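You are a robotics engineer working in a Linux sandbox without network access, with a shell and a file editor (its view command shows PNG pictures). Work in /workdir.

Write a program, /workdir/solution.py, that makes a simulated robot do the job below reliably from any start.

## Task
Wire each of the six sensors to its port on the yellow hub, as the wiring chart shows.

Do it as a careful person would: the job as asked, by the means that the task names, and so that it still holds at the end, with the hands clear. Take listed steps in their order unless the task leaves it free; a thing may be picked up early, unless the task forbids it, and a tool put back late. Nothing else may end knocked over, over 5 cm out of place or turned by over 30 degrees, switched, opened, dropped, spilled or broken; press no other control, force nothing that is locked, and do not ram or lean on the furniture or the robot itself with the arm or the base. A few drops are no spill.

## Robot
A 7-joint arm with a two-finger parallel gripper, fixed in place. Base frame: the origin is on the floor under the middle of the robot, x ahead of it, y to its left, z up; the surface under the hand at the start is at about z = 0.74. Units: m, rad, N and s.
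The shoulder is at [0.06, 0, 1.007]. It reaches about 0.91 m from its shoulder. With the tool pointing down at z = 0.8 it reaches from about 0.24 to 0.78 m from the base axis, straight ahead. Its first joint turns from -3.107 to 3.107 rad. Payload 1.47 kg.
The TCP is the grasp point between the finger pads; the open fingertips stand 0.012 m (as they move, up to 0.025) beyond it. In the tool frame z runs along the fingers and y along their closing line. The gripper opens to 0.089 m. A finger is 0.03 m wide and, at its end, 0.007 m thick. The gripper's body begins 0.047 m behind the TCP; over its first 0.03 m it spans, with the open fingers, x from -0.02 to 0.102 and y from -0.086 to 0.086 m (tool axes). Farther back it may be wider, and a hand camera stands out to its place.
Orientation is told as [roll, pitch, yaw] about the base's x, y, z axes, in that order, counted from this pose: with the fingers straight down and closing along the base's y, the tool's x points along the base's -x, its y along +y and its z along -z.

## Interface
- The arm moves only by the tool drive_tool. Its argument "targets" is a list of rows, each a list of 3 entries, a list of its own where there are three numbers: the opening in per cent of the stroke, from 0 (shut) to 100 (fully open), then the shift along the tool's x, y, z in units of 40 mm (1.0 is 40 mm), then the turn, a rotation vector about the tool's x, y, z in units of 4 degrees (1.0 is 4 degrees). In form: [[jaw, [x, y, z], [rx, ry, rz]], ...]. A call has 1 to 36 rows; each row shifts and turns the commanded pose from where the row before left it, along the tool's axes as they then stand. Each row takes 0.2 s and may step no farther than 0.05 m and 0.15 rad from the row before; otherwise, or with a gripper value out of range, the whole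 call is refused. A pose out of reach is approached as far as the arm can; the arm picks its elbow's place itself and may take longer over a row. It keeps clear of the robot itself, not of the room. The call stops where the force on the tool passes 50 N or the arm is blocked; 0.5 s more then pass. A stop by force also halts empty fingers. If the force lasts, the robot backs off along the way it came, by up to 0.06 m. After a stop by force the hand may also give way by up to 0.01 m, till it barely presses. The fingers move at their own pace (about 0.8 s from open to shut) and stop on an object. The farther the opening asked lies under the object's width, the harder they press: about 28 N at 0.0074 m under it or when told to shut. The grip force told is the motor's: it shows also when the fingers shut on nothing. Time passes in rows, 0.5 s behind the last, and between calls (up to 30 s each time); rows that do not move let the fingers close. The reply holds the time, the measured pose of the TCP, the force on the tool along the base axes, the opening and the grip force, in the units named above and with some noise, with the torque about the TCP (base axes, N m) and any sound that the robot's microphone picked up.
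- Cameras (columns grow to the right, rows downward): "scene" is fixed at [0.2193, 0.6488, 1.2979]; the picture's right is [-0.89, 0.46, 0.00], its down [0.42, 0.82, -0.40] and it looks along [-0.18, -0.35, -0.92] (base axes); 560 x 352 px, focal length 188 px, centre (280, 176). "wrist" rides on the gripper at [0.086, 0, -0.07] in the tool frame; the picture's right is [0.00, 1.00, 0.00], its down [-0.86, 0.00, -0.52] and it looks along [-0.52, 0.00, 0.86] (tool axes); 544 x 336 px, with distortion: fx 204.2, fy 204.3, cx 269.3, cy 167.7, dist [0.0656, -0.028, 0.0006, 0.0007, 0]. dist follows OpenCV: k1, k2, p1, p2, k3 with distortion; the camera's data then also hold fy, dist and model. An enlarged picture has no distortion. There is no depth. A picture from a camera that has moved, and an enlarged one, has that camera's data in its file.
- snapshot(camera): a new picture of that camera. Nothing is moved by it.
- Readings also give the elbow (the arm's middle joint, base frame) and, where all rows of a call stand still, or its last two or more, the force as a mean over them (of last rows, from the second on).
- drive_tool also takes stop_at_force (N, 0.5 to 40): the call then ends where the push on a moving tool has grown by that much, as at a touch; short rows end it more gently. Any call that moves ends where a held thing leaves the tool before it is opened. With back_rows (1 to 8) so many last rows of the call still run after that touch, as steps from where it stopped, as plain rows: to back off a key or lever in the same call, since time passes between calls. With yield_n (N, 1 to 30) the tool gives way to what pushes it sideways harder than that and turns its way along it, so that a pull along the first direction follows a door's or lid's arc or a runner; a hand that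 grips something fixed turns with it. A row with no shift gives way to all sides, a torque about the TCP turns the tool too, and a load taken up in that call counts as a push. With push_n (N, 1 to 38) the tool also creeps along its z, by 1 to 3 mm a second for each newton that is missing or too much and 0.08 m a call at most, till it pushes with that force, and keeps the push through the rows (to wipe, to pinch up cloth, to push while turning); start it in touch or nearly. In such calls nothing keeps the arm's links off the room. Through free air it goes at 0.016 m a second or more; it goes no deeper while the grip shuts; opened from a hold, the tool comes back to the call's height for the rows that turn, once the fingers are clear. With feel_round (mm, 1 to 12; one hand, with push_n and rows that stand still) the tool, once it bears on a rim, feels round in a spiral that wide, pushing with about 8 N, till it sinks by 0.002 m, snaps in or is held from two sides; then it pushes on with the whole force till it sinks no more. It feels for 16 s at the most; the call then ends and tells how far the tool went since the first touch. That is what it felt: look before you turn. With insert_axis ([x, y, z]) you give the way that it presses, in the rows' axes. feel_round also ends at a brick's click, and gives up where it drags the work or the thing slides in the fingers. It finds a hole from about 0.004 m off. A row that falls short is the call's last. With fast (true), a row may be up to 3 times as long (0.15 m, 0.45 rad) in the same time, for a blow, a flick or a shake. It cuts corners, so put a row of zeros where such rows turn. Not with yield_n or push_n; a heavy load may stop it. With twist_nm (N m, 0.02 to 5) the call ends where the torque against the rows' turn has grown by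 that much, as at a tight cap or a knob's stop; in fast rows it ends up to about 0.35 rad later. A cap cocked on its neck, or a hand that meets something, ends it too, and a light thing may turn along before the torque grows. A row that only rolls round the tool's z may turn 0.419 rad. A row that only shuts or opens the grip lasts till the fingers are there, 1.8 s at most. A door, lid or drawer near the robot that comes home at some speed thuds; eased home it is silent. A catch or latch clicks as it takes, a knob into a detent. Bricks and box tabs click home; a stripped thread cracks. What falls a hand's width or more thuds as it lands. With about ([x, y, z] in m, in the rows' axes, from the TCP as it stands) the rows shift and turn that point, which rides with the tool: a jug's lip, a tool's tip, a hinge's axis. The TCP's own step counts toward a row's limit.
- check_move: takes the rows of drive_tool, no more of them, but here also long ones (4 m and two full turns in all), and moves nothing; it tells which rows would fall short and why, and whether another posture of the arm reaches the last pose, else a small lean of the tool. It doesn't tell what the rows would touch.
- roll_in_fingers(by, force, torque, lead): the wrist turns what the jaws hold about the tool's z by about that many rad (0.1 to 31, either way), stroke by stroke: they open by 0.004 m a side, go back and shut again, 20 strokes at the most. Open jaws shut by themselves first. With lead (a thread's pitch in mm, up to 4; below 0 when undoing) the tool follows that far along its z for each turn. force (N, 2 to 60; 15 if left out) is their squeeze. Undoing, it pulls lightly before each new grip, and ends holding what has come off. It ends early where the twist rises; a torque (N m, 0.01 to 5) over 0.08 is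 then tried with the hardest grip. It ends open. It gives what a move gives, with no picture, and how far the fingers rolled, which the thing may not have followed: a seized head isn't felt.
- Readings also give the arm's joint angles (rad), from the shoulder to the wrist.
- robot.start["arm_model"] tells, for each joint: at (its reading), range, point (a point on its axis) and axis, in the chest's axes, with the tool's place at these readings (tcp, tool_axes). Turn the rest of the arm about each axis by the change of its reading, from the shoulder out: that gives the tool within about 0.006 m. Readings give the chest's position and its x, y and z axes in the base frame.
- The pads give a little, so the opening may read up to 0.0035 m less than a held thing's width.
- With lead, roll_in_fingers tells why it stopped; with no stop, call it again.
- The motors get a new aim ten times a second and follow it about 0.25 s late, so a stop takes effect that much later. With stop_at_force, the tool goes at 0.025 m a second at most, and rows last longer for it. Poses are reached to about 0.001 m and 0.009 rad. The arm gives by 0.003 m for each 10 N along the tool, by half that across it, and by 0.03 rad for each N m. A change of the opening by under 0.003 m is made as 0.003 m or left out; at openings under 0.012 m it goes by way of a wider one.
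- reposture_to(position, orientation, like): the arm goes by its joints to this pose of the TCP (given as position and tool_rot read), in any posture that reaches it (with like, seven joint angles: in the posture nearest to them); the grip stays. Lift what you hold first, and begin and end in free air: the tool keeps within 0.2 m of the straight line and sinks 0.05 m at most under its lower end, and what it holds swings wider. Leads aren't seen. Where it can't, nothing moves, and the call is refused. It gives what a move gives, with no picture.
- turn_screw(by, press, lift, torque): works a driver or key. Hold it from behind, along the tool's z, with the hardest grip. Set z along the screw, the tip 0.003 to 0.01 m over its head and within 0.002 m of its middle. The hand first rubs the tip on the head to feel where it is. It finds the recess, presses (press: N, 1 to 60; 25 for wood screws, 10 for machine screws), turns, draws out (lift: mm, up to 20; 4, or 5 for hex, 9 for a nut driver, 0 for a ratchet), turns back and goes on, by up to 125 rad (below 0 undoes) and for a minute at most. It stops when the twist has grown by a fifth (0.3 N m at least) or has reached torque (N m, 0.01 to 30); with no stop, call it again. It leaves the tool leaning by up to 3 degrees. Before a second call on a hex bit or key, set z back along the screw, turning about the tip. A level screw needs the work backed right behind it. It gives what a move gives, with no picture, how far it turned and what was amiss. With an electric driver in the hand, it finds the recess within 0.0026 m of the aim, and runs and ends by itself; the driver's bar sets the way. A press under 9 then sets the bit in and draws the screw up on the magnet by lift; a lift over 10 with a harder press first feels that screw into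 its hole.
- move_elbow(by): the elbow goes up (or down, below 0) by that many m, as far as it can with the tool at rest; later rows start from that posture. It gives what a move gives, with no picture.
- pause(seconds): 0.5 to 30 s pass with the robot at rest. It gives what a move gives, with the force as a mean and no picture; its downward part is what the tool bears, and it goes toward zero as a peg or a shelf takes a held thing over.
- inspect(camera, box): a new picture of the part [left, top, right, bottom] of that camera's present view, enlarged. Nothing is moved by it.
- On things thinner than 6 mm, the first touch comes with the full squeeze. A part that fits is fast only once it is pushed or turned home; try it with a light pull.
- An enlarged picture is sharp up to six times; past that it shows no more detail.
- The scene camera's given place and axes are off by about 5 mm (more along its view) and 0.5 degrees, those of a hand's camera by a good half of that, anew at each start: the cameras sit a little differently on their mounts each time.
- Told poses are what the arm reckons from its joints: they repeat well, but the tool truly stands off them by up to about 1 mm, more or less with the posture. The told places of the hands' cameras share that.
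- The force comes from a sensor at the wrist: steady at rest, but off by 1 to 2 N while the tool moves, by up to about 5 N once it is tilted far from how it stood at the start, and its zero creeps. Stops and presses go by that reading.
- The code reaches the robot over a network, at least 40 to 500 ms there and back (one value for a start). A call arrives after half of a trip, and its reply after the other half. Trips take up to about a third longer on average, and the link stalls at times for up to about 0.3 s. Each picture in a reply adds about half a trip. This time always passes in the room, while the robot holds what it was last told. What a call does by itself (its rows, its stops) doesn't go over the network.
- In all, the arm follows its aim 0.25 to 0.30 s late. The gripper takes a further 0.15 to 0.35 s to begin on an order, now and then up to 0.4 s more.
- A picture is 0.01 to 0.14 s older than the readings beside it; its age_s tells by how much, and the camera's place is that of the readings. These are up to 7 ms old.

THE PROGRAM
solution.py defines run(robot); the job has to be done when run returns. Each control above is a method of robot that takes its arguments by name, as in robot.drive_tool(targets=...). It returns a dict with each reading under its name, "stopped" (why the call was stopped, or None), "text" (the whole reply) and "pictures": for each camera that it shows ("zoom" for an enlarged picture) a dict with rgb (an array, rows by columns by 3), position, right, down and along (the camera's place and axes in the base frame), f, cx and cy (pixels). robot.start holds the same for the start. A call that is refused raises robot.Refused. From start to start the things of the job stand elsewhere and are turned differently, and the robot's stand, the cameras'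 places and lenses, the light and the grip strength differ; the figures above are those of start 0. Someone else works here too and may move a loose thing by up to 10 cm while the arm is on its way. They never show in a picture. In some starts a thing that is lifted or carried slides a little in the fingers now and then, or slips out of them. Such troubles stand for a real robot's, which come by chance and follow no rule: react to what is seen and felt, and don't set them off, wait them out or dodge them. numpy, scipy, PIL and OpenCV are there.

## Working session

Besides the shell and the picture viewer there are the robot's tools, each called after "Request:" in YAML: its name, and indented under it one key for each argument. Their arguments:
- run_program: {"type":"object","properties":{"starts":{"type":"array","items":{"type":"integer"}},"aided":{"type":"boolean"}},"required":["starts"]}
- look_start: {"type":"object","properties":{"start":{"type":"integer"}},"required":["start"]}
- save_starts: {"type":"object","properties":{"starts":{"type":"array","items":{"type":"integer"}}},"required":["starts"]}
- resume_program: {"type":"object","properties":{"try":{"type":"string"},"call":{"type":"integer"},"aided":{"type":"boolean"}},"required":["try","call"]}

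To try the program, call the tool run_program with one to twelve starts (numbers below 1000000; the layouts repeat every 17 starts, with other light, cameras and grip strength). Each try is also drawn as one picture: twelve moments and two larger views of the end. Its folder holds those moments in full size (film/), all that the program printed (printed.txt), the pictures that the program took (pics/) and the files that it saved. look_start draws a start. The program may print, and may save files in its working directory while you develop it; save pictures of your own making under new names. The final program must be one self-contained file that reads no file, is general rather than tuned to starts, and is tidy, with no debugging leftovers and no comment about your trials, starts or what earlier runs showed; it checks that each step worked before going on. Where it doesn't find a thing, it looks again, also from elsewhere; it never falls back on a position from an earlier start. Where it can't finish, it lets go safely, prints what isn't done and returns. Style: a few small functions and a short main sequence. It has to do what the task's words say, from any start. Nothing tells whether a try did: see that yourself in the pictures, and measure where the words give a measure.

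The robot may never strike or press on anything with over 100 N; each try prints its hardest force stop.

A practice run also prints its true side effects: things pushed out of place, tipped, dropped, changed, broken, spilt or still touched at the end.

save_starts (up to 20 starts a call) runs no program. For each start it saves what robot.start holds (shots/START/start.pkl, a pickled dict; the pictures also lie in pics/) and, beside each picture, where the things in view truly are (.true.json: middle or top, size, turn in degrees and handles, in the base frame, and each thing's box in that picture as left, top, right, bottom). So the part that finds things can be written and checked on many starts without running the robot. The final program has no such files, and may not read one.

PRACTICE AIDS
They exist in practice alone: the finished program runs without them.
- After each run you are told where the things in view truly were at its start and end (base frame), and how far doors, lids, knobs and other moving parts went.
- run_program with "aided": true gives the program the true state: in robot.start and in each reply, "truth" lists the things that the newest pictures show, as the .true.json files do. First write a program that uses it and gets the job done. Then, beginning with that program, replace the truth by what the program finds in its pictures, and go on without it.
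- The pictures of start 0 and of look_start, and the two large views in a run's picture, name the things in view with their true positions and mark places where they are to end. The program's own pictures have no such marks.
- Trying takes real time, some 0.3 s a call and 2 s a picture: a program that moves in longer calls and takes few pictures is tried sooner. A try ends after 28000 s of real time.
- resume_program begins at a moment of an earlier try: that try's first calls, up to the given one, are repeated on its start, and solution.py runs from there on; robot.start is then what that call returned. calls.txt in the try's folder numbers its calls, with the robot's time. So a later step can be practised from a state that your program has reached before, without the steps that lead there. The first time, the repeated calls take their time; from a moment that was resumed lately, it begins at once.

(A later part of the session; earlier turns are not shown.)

```bash
cd /workdir; wc -l src/*.py; cat src/a_core.py src/b_model.py src/c_arm.py
```

```text
   107 src/a_core.py
    74 src/b_model.py
   173 src/c_arm.py
   196 src/d_view.py
   258 src/e_plug.py
    97 src/f_edge.py
   180 src/g_cord.py
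   368 src/h_plan.py
    68 src/i_chart.py
    94 src/j_bench.py
   216 src/k_act.py
   296 src/l_job.py
    33 src/m_run.py
  2160 total
"""Wire the six sensors to the hub's ports, as the wiring chart shows."""
import itertools

import cv2
import numpy as np
from scipy.optimize import linear_sum_assignment
from scipy.spatial.distance import cdist
from scipy.spatial.transform import Rotation

MM = 1e-3
EX, EY, EZ = np.eye(3)
DOWN = np.diag([-1.0, 1.0, -1.0])


# ---------------------------------------------------------------- geometry

def unit(v):
    v = np.asarray(v, float)
    return v / np.maximum(np.linalg.norm(v, axis=-1, keepdims=True), 1e-12)


def norm(v):
    return np.linalg.norm(v, axis=-1)


def turn(vector):
    return cv2.Rodrigues(np.asarray(vector, float))[0]


def turn_vector(matrix):
    return Rotation.from_matrix(matrix).as_rotvec()


def wrap(angle):
    return (angle + np.pi) % (2 * np.pi) - np.pi


def bearing(v):
    return np.arctan2(v[..., 1], v[..., 0])


def angle_between(a, b):
    return np.arccos(np.clip(np.sum(unit(a) * unit(b), -1), -1, 1))


def axes_from(z, x):
    """Right-handed axes (columns) with the given z, and x as near to the given one as can be."""
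    z = unit(z)
    x = unit(x - z * (z @ x))
    return np.array([x, np.cross(z, x), z]).T


def grid(*ranges):
    return np.stack(np.meshgrid(*ranges, indexing="ij"), -1).reshape(-1, len(ranges))


class Pose:
    """A place p and axes R (columns); calling it maps local points to the outer frame."""

    def __init__(self, p, R):
        self.p, self.R = np.array(p, float), np.array(R, float)

    def __call__(self, points):
        return np.asarray(points) @ self.R.T + self.p

    def __matmul__(self, other):
        return Pose(self(other.p), self.R @ other.R)

    def local(self, points):
        return (np.asarray(points) - self.p) @ self.R

    def inverse(self):
        return Pose(-self.p @ self.R, self.R.T)

    def moved(self, shift):
        return Pose(self.p + shift, self.R)

    def turned(self, vector, about):
        Q = turn(vector)
        return Pose(about + Q @ (self.p - about), Q @ self.R)

    def nudged(self, six):
        return Pose(self.p + six[:3], turn(six[3:]) @ self.R)


ORIGIN = Pose(np.zeros(3), np.eye(3))


def box_distance(points, boxes):
    """Signed distance of points to the nearest of some boxes [low corner, high corner]."""
    best = np.full(points.shape[:-1], np.inf)
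    for low, high in boxes:
        out = np.maximum(low - points, points - high)
        best = np.minimum(best, norm(np.maximum(out, 0)) + np.minimum(out.max(-1), 0))
    return best


def boxes_hide(eye, points, boxes):
    """Whether a box lies on the line from the eye to each point."""
    step = points - eye
    step = 1 / np.where(np.abs(step) < 1e-9, 1e-9, step)
    hidden = np.zeros(points.shape[:-1], bool)
    for low, high in boxes:
        a, b = (low - eye) * step, (high - eye) * step
        enter, leave = np.minimum(a, b).max(-1), np.maximum(a, b).min(-1)
        hidden |= (enter < leave) & (enter < 1) & (leave > 0)
    return hidden


# ---------------------------------------------------------------- shapes of the things
# Board frame: on the table under the hub's middle and under the row of sockets;
# x points from the sockets to the parking strip, z up.

TABLE_Z = 0.74
TOP = 46 * MM
STRIP_TOP = 20.5 * MM
PORTS = np.array([[0, y, 46] for y in (92.5, 55.5, 18.5, -18.5, -55.5, -92.5)]) * MM
SENSORS = np.array([[0, y, 46] for y in (275, 215, 155, -155, -215, -275)]) * MM
SOCKETS = np.vstack([PORTS, SENSORS])
HOLES = np.array([[75, side * y, 20.5] for side in (-1, 1) for y in (23, 77, 123, 177, 223, 277)]) * MM
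RING_RADIUS, BORE_RADIUS, HOLE_RADIUS = 8.65 * MM, 3.1 * MM, 7.65 * MM
HOLE_DEPTH = 17 * MM
BLOCKS = np.array([[[-50, -115, -9], [20, 115, 46]],
                   [[-45, 128, -9], [20, 302, 46]],
                   [[-45, -302, -9], [20, -128, 46]],
                   [[-70, -315, -9], [30, 315, 5]],
                   [[63, -293, -9], [87, 293, 20.5]]]) * MM
FITTINGS = np.array([[[-80, 128, -9], [-45, 302, 44]],
                     [[-82, -302, -9], [-45, -128, 40]],
                     [[-30, -334, -9], [-10, 334, 6]],
                     [[65, -312, -9], [85, 312, 6]]]) * MM
TABLE = np.array([[[-2, -2, -1], [2, 2, 0]]], float)
SOLIDS = np.vstack([BLOCKS, FITTINGS, TABLE])
# Room taken by the chart's stand, a second stand and a box.
FURNITURE = np.array([[[275, -240, 0], [500, 240, 500]],
                      [[220, 370, 0], [500, 800, 400]],
                      [[-110, 505, 0], [60, 800, 100]]]) * MM

# Plug frame: where the axes of the body and the boot meet; z away from the pin, x along the boot.
# Each part is (axis, outline as [place along the axis, radius]).
BODY = (2, np.array([[-15, 6.0], [-13, 6.9], [5.3, 6.9], [7.5, 5.9]]) * MM)
BOOT = (0, np.array([[0, 5.95], [11, 5.95], [14.5, 4.95], [17.5, 4.05], [20, 3.0]]) * MM)
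COLLAR = (2, np.array([[-26.3, 6.0], [-25.3, 6.9], [-15.7, 6.9], [-15, 6.3]]) * MM)
PIN = (2, np.array([[-35, 1.2], [-33, 2.7], [-26, 2.7]]) * MM)
PARTS = (BODY, BOOT, COLLAR, PIN)
PIN_TIP = np.array([0, 0, -35]) * MM
CAP = np.array([0, 0, 7.5]) * MM
BOOT_END = np.array([20, 0, 0]) * MM
BOOT_WIDTH, BODY_WIDTH = 8 * MM, 13.8 * MM
HOME = -9 * MM
CORD_RADIUS = 2 * MM
CORD_LENGTH = 0.325

# Tool frame.
TIP_Z = 25.3 * MM
PAD_HALF = 15.5 * MM
FULL_OPENING = 0.089
WRIST_CAMERA = np.array([0.086, 0, -0.07])


def finger_boxes(opening):
    """Plates, backings and knuckles of both fingers, in the tool frame."""
    drop = 13.0 * max(0.0, (opening - 0.025) / 0.064) ** 1.9
    half = opening / MM / 2
    right = np.array([[[-15.5, half, -15], [15.5, half + 7, 25.3]],
                      [[-8.5, half + 7, -15], [8.5, half + 14, 17]],
                      [[-14, half + 2, -48], [14, half + 17, -15]],
                      [[-8, half + 17, -48], [8, half + 33, -27]]]) - [0, 0, drop]
    left = right[:, ::-1] * [0, -1, 0] + right * [1, 0, 1]
    return np.vstack([right, left]) * MM


def hand_boxes(opening):
    """The whole hand with its camera, in the tool frame."""
    link = 57 + opening / MM / 3
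    fixed = np.array([[[-8, -link, -65], [8, link, -37]],
                      [[-25, -51, -80], [25, 51, -47]],
                      [[-38, -52, -210], [38, 52, -80]],
                      [[-60, -19, -122], [-30, 19, -78]],
                      [[30, -22, -135], [112, 22, -60]]]) * MM
    return np.vstack([finger_boxes(opening), fixed])


# ---------------------------------------------------------------- the arm

class Setback(Exception):
    """A step did not work; the scene has to be looked at anew."""


class Kinematics:
    """Joint model of the arm, used to keep to poses that it reaches with its elbow up."""

    FREE = [0, 1, 3, 4, 5, 6]

    def __init__(self, start):
        model, chest = start["arm_model"], np.array(start["chest position"])
        self.at = np.array(model["at"])
        self.points = np.array(model["point"]) + chest
        self.axes = unit(model["axis"])
        self.tool = Pose(model["tcp"] + chest, Rotation.from_matrix(np.array(model["tool_axes"]).T).as_matrix())

    def forward(self, joints):
        R, t, points, axes = np.eye(3), np.zeros(3), [], []
        for point, axis, angle in zip(self.points, self.axes, joints - self.at):
            points.append(R @ point + t)
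            axes.append(R @ axis)
            Q = turn(axis * angle)
            t, R = t + R @ (point - Q @ point), R @ Q
        return Pose(t, R) @ self.tool, np.array(points), np.array(axes)

    def solve(self, goal, joints):
        joints = np.array(joints, float)
        for _ in range(30):
            pose, points, axes = self.forward(joints)
            error = np.r_[goal.p - pose.p, 0.3 * cv2.Rodrigues(goal.R @ pose.R.T)[0].ravel()]
            if norm(error) < 3e-4:
                return joints
            J = np.vstack([np.cross(axes, pose.p - points).T, 0.3 * axes.T])[:, self.FREE]
            step = J.T @ np.linalg.solve(J @ J.T + 1e-4 * np.eye(6), error)
            joints[self.FREE] += step * min(1, 0.5 / np.abs(step).max())
        return None

    def posture(self, goal):
        """Elbow-up joint angles for a pose, or None where there are no comfortable ones."""
        wrist = goal.p - 0.25 * goal.R[:, 2] - self.points[0]
        heading = bearing(wrist)
        if norm(wrist) > 0.8:
            return None
        roll = wrap(heading - split_tilt(goal.R)[1] + np.pi)
        joints = self.solve(goal, [heading, 0.4, 0, 1.6, 0, 1.2, roll])
        if joints is None:
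            return None
        joints[6] = wrap(joints[6])
        return joints if self.comfortable(joints) else None

    @staticmethod
    def comfortable(joints):
        return 0.6 < joints[3] < 3.0 and abs(joints[4]) < 2.2 and 0.15 < joints[5] < 2.7


def split_tilt(R):
    """A tool orientation as a level turn vector (its lean) and a heading about the vertical."""
    lean = unit(np.cross(-EZ, R[:, 2])) * angle_between(-EZ, R[:, 2])
    upright = turn(-lean) @ R @ DOWN
    return lean, np.arctan2(upright[1, 0], upright[0, 0])


def join_tilt(lean, heading):
    return turn(lean) @ turn(EZ * heading) @ DOWN


def upright(place, height, R):
    """The hand with its fingers straight down at a height over a place, heading as some axes do."""
    return Pose([place[0], place[1], height], join_tilt(np.zeros(3), split_tilt(R)[1]))


class Arm:
    """Moves the tool along poses given in a working frame."""

    def __init__(self, robot):
        self.robot, self.frame = robot, ORIGIN
        self.model = Kinematics(robot.start)
        self.note(robot.start)
        self.jaw = min(self.opening, FULL_OPENING)

    def note(self, reply):
        self.reply = reply
        self.told = Pose(reply["position"], Rotation.from_euler("xyz", reply["tool_rot"]).as_matrix() @ DOWN)
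        self.joints = np.array(reply["joint angles"])
        self.opening = reply["opening"]
        self.force = np.array(reply["ft_force"])
        return reply

    @property
    def pose(self):
        return self.frame.inverse() @ self.told

    def posture(self, pose):
        return self.model.posture(self.frame @ pose)

    def reaches(self, *poses):
        return all(self.posture(pose) is not None for pose in poses)

    def within_reach(self, pose):
        """The pose, or the nearest one at its height that the arm reaches, with the fingers leaning outward if need be."""
        outward = self.outward(pose.p)
        nearby = (Pose(pose.p + shift * outward, turn(np.cross(outward, EZ) * lean) @ pose.R)
                  for shift, lean in grid(sorted(np.arange(-15, 10) * 0.02, key=abs), [0, 0.15, 0.3, 0.45]))
        return next((near for near in nearby if self.reaches(near)), pose)

    def outward(self, places):
        """The level direction from the shoulder to some places."""
        return unit((places - self.frame.local(self.model.points[0])) * [1, 1, 0])

    def free_turn(self, angle, place):
        """As much of a turn about the vertical as the last joint allows on the way to a place."""
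        roll = self.joints[6] + wrap(bearing(self.outward(place)) - bearing(self.outward(self.pose.p)))
        return np.clip(angle, roll - 2.8, roll + 2.8)

    def rows(self, poses, step):
        rows, last, jaw = [], self.pose, 100 * self.jaw / FULL_OPENING
        for pose in poses:
            spin, shift = turn_vector(last.R.T @ pose.R), pose.p - last.p
            count = int(max(1, np.ceil(norm(shift) / step), np.ceil(norm(spin) / 0.145)))
            for k in range(count):
                R = last.R @ turn(spin * k / count)
                rows.append([jaw, (shift @ R / count / 0.04).tolist(), (spin / count / np.radians(4)).tolist()])
            last = pose
        return rows

    def drive(self, rows, **options):
        """Run rows; True if they all ran."""
        for k in range(0, len(rows), 36):
            if self.note(self.robot.drive_tool(targets=rows[k:k + 36], **options))["stopped"]:
                return False
        return True

    def move(self, *poses, step=0.045, **options):
        return self.drive(self.rows(poses, step), **options)

    def shift(self, vector, **options):
        return self.move(self.pose.moved(vector), **options)

    def grip(self, opening):
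        self.jaw = float(np.clip(opening, 0, FULL_OPENING))
        self.move(self.pose)

    def route(self, *goals):
        """Poses from here through the goals that turn the way round that the last joint allows."""
        poses, start, roll = [], self.pose, self.joints[6]
        for goal in goals:
            (lean0, heading0), (lean1, heading1) = split_tilt(start.R), split_tilt(goal.R)
            sweep, end = wrap(heading1 - heading0), self.posture(goal)
            if end is not None and (abs(sweep) > 0.1 or norm((goal.p - start.p)[:2]) > 0.08):
                sweep += 2 * np.pi * np.round((roll - end[6] - sweep) / (2 * np.pi))
            count = int(max(1, np.ceil(np.hypot(sweep, norm(lean1 - lean0)) / 0.135), np.ceil(norm(goal.p - start.p) / 0.045)))
            poses += [Pose(start.p + (goal.p - start.p) * s, join_tilt(lean0 + (lean1 - lean0) * s, heading0 + sweep * s))
                      for s in np.arange(1, count + 1) / count]
            start, roll = goal, roll - sweep + (0 if end is None else wrap(end[6] - roll + sweep))
        return poses

    def travel(self, goal, height, **options):
        """Go to a pose by way of the given height."""
        goals = [pose.moved(EZ * (height - pose.p[2])) for pose in (self.pose, goal) if pose.p[2] < height - MM]
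        return self.move(*self.route(*goals, goal), **options)

    def withdraw(self):
        """Take the hand up and toward the robot."""
        here = self.pose
        self.travel(self.within_reach(here.moved(0.15 * EZ - 0.05 * self.outward(here.p))), here.p[2] + 0.05)

    def raise_elbow(self):
        if abs(self.joints[2]) > 0.45:
            self.note(self.robot.move_elbow(by=0.2))
```

```bash
cd /workdir; cat src/j_bench.py src/k_act.py
```

```text
# ---------------------------------------------------------------- looking at the bench

CLEAR = 0.17
HOME_DEPTH = 13.3 * MM
# Places for the camera, each with the x at which it looks and the pitch of the hand.
STANDPOINTS = np.array([(0, y, 0.03, 0.45) for y in (-0.33, -0.11, 0.11, 0.33)]
                       + [(0.18, y, 0.16, 0.45) for y in (-0.37, -0.19, 0, 0.19, 0.37)]
                       + [(-0.06, y, -0.135, 0.1) for y in (-0.24, 0, 0.24)]
                       + [(-0.15, y, -0.145, 0.25) for y in (-0.36, -0.12, 0.12, 0.36)])


class Bench:
    """The arm and its camera at the board, and what is known of the job."""

    def __init__(self, robot):
        self.robot, self.arm = robot, Arm(robot)
        self.eyes = Eyes(robot, self.arm)
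        self.white, self.wiring = None, []
        self.seated, self.colours, self.depths, self.tried = {}, {}, {}, []
        self.rest = None

    def stand_at(self, eye, spin=0.0, pitch=0.45, roll=0.0):
        """Bring the camera to a place, or as near to it as the arm reaches."""
        outward = self.arm.outward(eye)
        for shift, more_spin, more_pitch in grid(sorted(np.arange(-0.25, 0.15, 0.025), key=abs), [0, 0.5, -0.5], [0, 0.2, -0.2]):
            R = turn(EZ * (np.pi + spin + more_spin)) @ DOWN @ turn(EY * (pitch + more_pitch)) @ turn(EX * roll)
            pose = Pose(eye + shift * outward - R @ self.eyes.seat.p, R)
            if self.arm.reaches(pose):
                self.arm.travel(pose, CLEAR)
                return self.arm.raise_elbow()

    def look_round(self, interest=None):
        """Views from all standpoints, or from those that show some places of interest."""
        left = [stand for stand in STANDPOINTS if interest is None
                or ((np.abs(interest[:, 0] - stand[2]) < 0.14) & (np.abs(interest[:, 1] - stand[1]) < 0.28)).any()]
        self.arm.jaw, views = FULL_OPENING, []
        while left:
            x, y, aim, pitch = left.pop(norm(np.array(left)[:, :2] - self.arm.pose.p[:2]).argmin())
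            self.stand_at(np.array([x, y, 0.29]), pitch=pitch)
            views += [self.eyes.look_at([aim, np.clip(y + side, -0.32, 0.32), 0], 1.7) for side in (-0.13, 0.13)]
        return views

    def settle_in(self, aside):
        """Find the board and how the camera sits on the hand; gives the views taken for that, from so far aside."""
        self.arm.frame = find_board(View(self.robot.snapshot(camera="scene")["pictures"]["scene"]))
        self.arm.jaw = FULL_OPENING
        self.stand_at(np.array([0.1, aside, 0.38]), pitch=0.3)
        self.arm.frame = find_board(self.eyes.look_at([0.05, 0, 0], 1.05).placed(ORIGIN, ORIGIN))
        views = []
        for side in (-1, 1):
            self.stand_at(np.array([0.06, aside + 0.1 * side, 0.28]), 1.3 * side, -0.1, -0.25 * side)
            views += [self.eyes.look_at([0.03, side * y, 0.03], 2.2) for y in (0.07, -0.06)]
        views += self.look_round(HOLES)
        self.arm.frame, self.eyes.mount = calibrate(views, self.arm.frame)
        self.white = label_white(views)
        return views

    def learn_wiring(self, board_views):
        for eye, spin in (([0.02, 0, 0.42], 3.0), ([-0.03, 0.05, 0.46], -2.9), ([0, -0.05, 0.38], 2.8)):
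            self.stand_at(np.array(eye), spin, -0.8)
            try:
                self.wiring = read_chart(self.eyes.look_at(CHART([0, -0.14, 0]), 1.1), board_views)
                return
            except Setback as setback:
                print("Looking again:", setback)
        raise Setback("the chart could not be read")

    def felt_home(self, socket):
        """Whether the fingers, if they have pressed on the plug in a socket, got as deep as on the others."""
        usual = np.median([HOME_DEPTH, HOME_DEPTH, *self.depths.values()])
        return -MM < self.depths.get(socket, usual) - usual < 2.5 * MM

    def check_seated(self, views):
        """Note how the seated plugs are turned now, and forget those that are not home."""
        self.seated = {socket: plug for socket, plug in self.seated.items() if self.felt_home(socket)}
        for socket, plug in list(self.seated.items()):
            seen, others = views_of(views, plug.p), [other for other in self.seated.values() if other is not plug]
            if len(seen) >= 2:
                eyes, rays = outline_rays(seen, plug.p, 110, others)
                turned = [plug_over(socket, heading, HOME) for heading in np.arange(-np.pi, np.pi, 0.07)]
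                plug = self.seated[socket] = max(turned, key=lambda t: np.exp(-(silhouette(t, eyes, rays)[0] / MM) ** 2).sum())
                if orange_share(plug, seen) < 0.4 or refine_plug(plug, seen, others)[0].p[2] > plug.p[2] + 5 * MM:
                    del self.seated[socket]

    def scene_in(self, views):
        self.check_seated(views)
        known = {plug: self.colours[socket] for socket, plug in self.seated.items()}
        plugs = list(known) + find_plugs(views, list(known))
        scene = Scene(views, plugs, find_leads(views, self.white, plugs, known))
        for view in views:
            view.cache.clear()
        return scene


# ---------------------------------------------------------------- taking hold

def close_looks(bench, hover, target):
    """Two views of a target, the second from the pose above the grasp."""
    arm, views = bench.arm, []
    asides = [hover.moved(side * 0.05 * hover.R[:, 1] + 0.02 * EZ) for side in (1, -1)]
    asides = [pose for pose in asides if arm.reaches(pose)]
    for pose in sorted(asides, key=lambda pose: -pose.p[0])[:1] + [hover]:
        if not arm.travel(pose, 0 if views else CLEAR):
            raise Setback("the hand was stopped on its way")
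        views.append(bench.eyes.look_at(target, 3))
    return views


def cord_shift(bench, views, lead, index):
    """How far a piece of cord lies from where it was traced."""
    piece = lead.cord[max(0, index - 3):index + 4]
    frame = axes_from(piece[-1] - piece[0], EZ)
    steps = np.linspace(-1, 1, 31) * np.interp(piece[:, 2].mean(), [0.03, 0.12], [6 * MM, 18 * MM])
    shifts = grid(steps, steps, [0]) @ frame.T
    field = CordField(views, stack([solid_depth(view, ()) for view in views]), bench.white, lead.colour, piece[:, 2].mean())
    merit = field((shifts[:, None] + piece).reshape(-1, 3)).reshape(len(shifts), -1).mean(1)
    if merit.max() < 0.1:
        raise Setback("the cord is not where it was")
    good = merit > merit.max() - 0.1
    return shifts[good][norm(shifts[good]).argmin()]


def colour_fits(bench, views, plug):
    """How well each colour suits the cord at a plug's boot."""
    solid = stack([solid_depth(view, [plug]) for view in views])
    return [boot_fit(CordField(views, solid, bench.white, colour, plug.p[2]), plug) for colour in range(len(COLOURS))]


def go_down(arm, hand, to_table):
    """Go along the fingers to a pose, and on from there till they touch if it is one on the table."""
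    idle = arm.force[2]
    if not arm.move(hand.moved(-0.05 * hand.R[:, 2]), hand, stop_at_force=6) and hand.local(arm.pose.p)[2] < -5 * MM:
        raise Setback("the fingers met something")
    for _ in range(5):
        if arm.force[2] - idle > 2.5 or arm.pose.p[2] < hand.p[2] + (-3.5 if to_table else 0.7) * MM:
            break
        arm.shift(hand.R[:, 2] * MM)


def take(bench, scene, lead, grasp):
    """Look closely, go down and close on a cord, or on a plug and draw that free; gives its pose in the hand."""
    arm, hand = bench.arm, grasp.hand
    arm.jaw = grasp.opening
    target = lead.cord[grasp.index] if grasp.plug is None else grasp.plug([0, 0, -0.008])
    views = close_looks(bench, hand.moved(-0.06 * hand.R[:, 2]), target)
    if grasp.plug is None:
        shift = cord_shift(bench, views, lead, grasp.index)
        thing, hand = Pose(target + shift, hand.R), hand.moved(shift)
    else:
        thing = refine_plug(grasp.plug, views, [p for p in scene.plugs if p is not grasp.plug])[0]
        if orange_share(thing, views) < 0.55 or norm(thing.p - grasp.plug.p) > 6 * MM:
            raise Setback("the plug is not where it was")
        fits = colour_fits(bench, views, thing)
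        if max(fits) > max(1.0, fits[lead.colour] + 0.6):
            raise Setback("the plug is on another lead")
        yaw = turn_vector(thing.R @ grasp.plug.R.T) @ hand.R[:, 2]
        hand = hand.turned(hand.R[:, 2] * yaw, grasp.plug.p).moved(thing.p - grasp.plug.p)
    go_down(arm, hand.moved(EZ * max(0, 0.4 * MM - lowest_point(hand, grasp.opening))), lowest_point(grasp.hand, grasp.opening) < 4 * MM)
    arm.grip(0)
    bench.rest = arm.pose
    if abs(arm.opening - grasp.width) > 2.5 * MM:
        raise Setback("the fingers did not close on the thing")
    held = arm.pose.inverse() @ thing
    if grasp.plug is not None:
        arm.shift(0.02 * EZ, step=4 * MM, stop_at_force=25)
    return held


def let_go(bench):
    arm, bench.rest = bench.arm, None
    arm.grip(arm.opening + 10 * MM)
    arm.shift(-0.06 * arm.pose.R[:, 2])


# ---------------------------------------------------------------- carrying

def carry(arm, *goals, insist=False):
    """Move what is held through some poses, stopping if its cord pulls; to insist is to try for the last pose once more."""
    width = arm.opening
    done = arm.move(*arm.route(*goals), stop_at_force=7) or (insist and arm.move(*arm.route(goals[-1]), stop_at_force=7))
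    if arm.opening < 0.6 * width:
        raise Setback("the thing slipped out")
    if not done:
        raise Setback("the cord caught")


def tethered(poses, anchor, tether):
    """Poses drawn in to where a cord from an anchor, if there is one, lets the hand go."""
    if anchor is None:
        return poses
    return [pose.moved(unit(anchor - pose.p) * max(0, norm(anchor - pose.p) - tether)) for pose in poses]


def lift_free(arm, end, tail, R, anchor=None, tether=0.0):
    """Lift what is held till the tail of its cord, which ends at a place, hangs free."""
    here = arm.pose
    poses = [upright(here.p, min(0.15, tail + 0.05), here.R), upright([min(end[0], 0.1), end[1]], tail + 0.11, R)]
    carry(arm, here.moved(-0.03 * here.R[:, 2]), *map(arm.within_reach, tethered(poses, anchor, tether)), insist=anchor is None)


def land(arm, spot, tail, goal, anchor=None, tether=0.0):
    """Set the end of the hanging tail down at a spot, and pay the cord out on the way to a goal."""
    middle = upright(spot + 0.6 * (goal.p - spot), max(0.6 * tail, goal.p[2]), goal.R)
    poses = tethered([upright(spot, tail + 0.11, goal.R), upright(spot, 0.78 * tail, goal.R), middle, goal], anchor, tether)
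    carry(arm, *map(arm.within_reach, poses))


def lay(bench, end, tail, start, goal):
    """Lift a loose lead free, lay its tail from a start, and let go at a goal."""
    arm = bench.arm
    lift_free(arm, end, tail, goal.R)
    bench.rest = arm.within_reach(goal)
    land(arm, start, tail, bench.rest.moved(0.012 * EZ))
    arm.move(bench.rest, stop_at_force=3)
    let_go(bench)


def put_down(bench):
    """After a setback: set down what is held at its place of rest, and take the hand clear."""
    arm, rest = bench.arm, bench.rest
    if rest is not None and arm.opening > 1.5 * MM:
        if norm(arm.pose.p - rest.p) > 5 * MM:
            height = min(0.14, max(arm.pose.p[2], rest.p[2] + 0.04) + 0.5 * norm((arm.pose.p - rest.p)[:2]))
            arm.travel(rest.moved(EZ * 0.045), height, stop_at_force=10)
            arm.shift(-0.043 * EZ, stop_at_force=3)
        let_go(bench)
    elif arm.pose.p[2] < CLEAR - 0.05:
        arm.grip(max(arm.jaw, 12 * MM))
        arm.shift(-0.05 * arm.pose.R[:, 2])
    bench.rest = None


# ---------------------------------------------------------------- putting a plug in

def roll_upright(arm, held, wall):
    """Roll the held plug in the fingers till its pin points down; gives its new pose in the hand."""
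    hands, plugs = roll_path(held, wall)
    away = wall.R[:, 0]
    carry(arm, hands[0].moved(6 * MM * away + 0.04 * EZ), hands[0].moved(6 * MM * away))
    turned = arm.move(*hands, stop_at_force=14)
    held = arm.pose.inverse() @ plugs[-1]
    arm.shift(5 * MM * away + 0.01 * EZ)
    if not turned or arm.opening < BOOT_WIDTH - 1.5 * MM:
        raise Setback("the plug did not turn")
    return held


def measure_held(bench, held):
    """The pose of the held plug in the hand, from a close view."""
    hand = bench.arm.pose
    plug, found = fit_held(hand @ held, bench.eyes.look_at((hand @ held)([0, 0, -0.015]), 4))
    if found < 0.42 or bench.arm.opening < BOOT_WIDTH - 1.5 * MM:
        raise Setback("the plug is not well in the hand")
    return hand.inverse() @ plug


def line_up(bench, held, socket, heading):
    """Bring the held plug's pin just over a socket; gives the plug's pose in the hand."""
    for gap in (15 * MM, 4 * MM, 4 * MM, 4 * MM):
        if angle_between(held.R[:, 2], -EZ) > 0.65:
            raise Setback("the plug has turned in the fingers")
        carry(bench.arm, plug_over(socket, heading, gap) @ held.inverse())
        before, held = held, measure_held(bench, held)
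        if norm(before(PIN_TIP) - held(PIN_TIP)) < MM and gap < 5 * MM:
            break
    return held


def press(arm, ready, most):
    """Press straight down from a pose, harder and harder, and ease off again; gives whether it clicked and how far it went."""
    arm.move(ready)
    idle, depths, clicked = arm.force[2], [0.0], False
    while not clicked and arm.force[2] - idle < most and len(depths) < 12 and depths[-1] < 0.015:
        arm.move(ready.moved(-EZ * (depths[-1] + 5 * MM)), step=2.5 * MM)
        depths.append(ready.p[2] - arm.pose.p[2])
        clicked = "snap" in arm.reply["text"]
        if arm.force[2] - idle > 10 and depths[-1] < min(6 * MM, depths[-2] + 0.8 * MM):
            break
    arm.shift(EZ * max(0, arm.force[2] - idle) * 0.5 * MM)
    return clicked, depths[-1]


def push_home(bench, socket):
    """Press with the shut fingers on the cap of a plug that stands in a socket, and note how deep they get; True if it is home."""
    arm = bench.arm
    ready = Pose(plug_over(socket, 0, HOME)(CAP) + (TIP_Z + 12 * MM) * EZ, turn(EZ * np.pi) @ DOWN)
    arm.travel(ready.moved(0.06 * EZ), CLEAR)
    arm.grip(0)
    if arm.opening > 1.5 * MM or not arm.move(ready, stop_at_force=6):
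        raise Setback("the fingers met something")
    clicked, depth = press(arm, ready, 28)
    bench.depths[socket] = press(arm, ready, 28)[1] if clicked else depth
    arm.move(ready.moved(0.06 * EZ))
    return bench.felt_home(socket)


def push_in(bench, held, socket, heading):
    """Push the held plug into a socket and let go; True if it is home."""
    arm = bench.arm
    for _ in range(3):
        held = line_up(bench, held, socket, heading)
        ready = plug_over(socket, heading, 3 * MM) @ held.inverse()
        clicked, depth = press(arm, ready, 21)
        if clicked or (depth > 6 * MM and stands_in(arm.pose @ measure_held(bench, held), socket)):
            let_go(bench)
            return clicked or push_home(bench, socket)
        carry(arm, ready.moved(0.01 * EZ))
    raise Setback("the plug did not find the socket")
```

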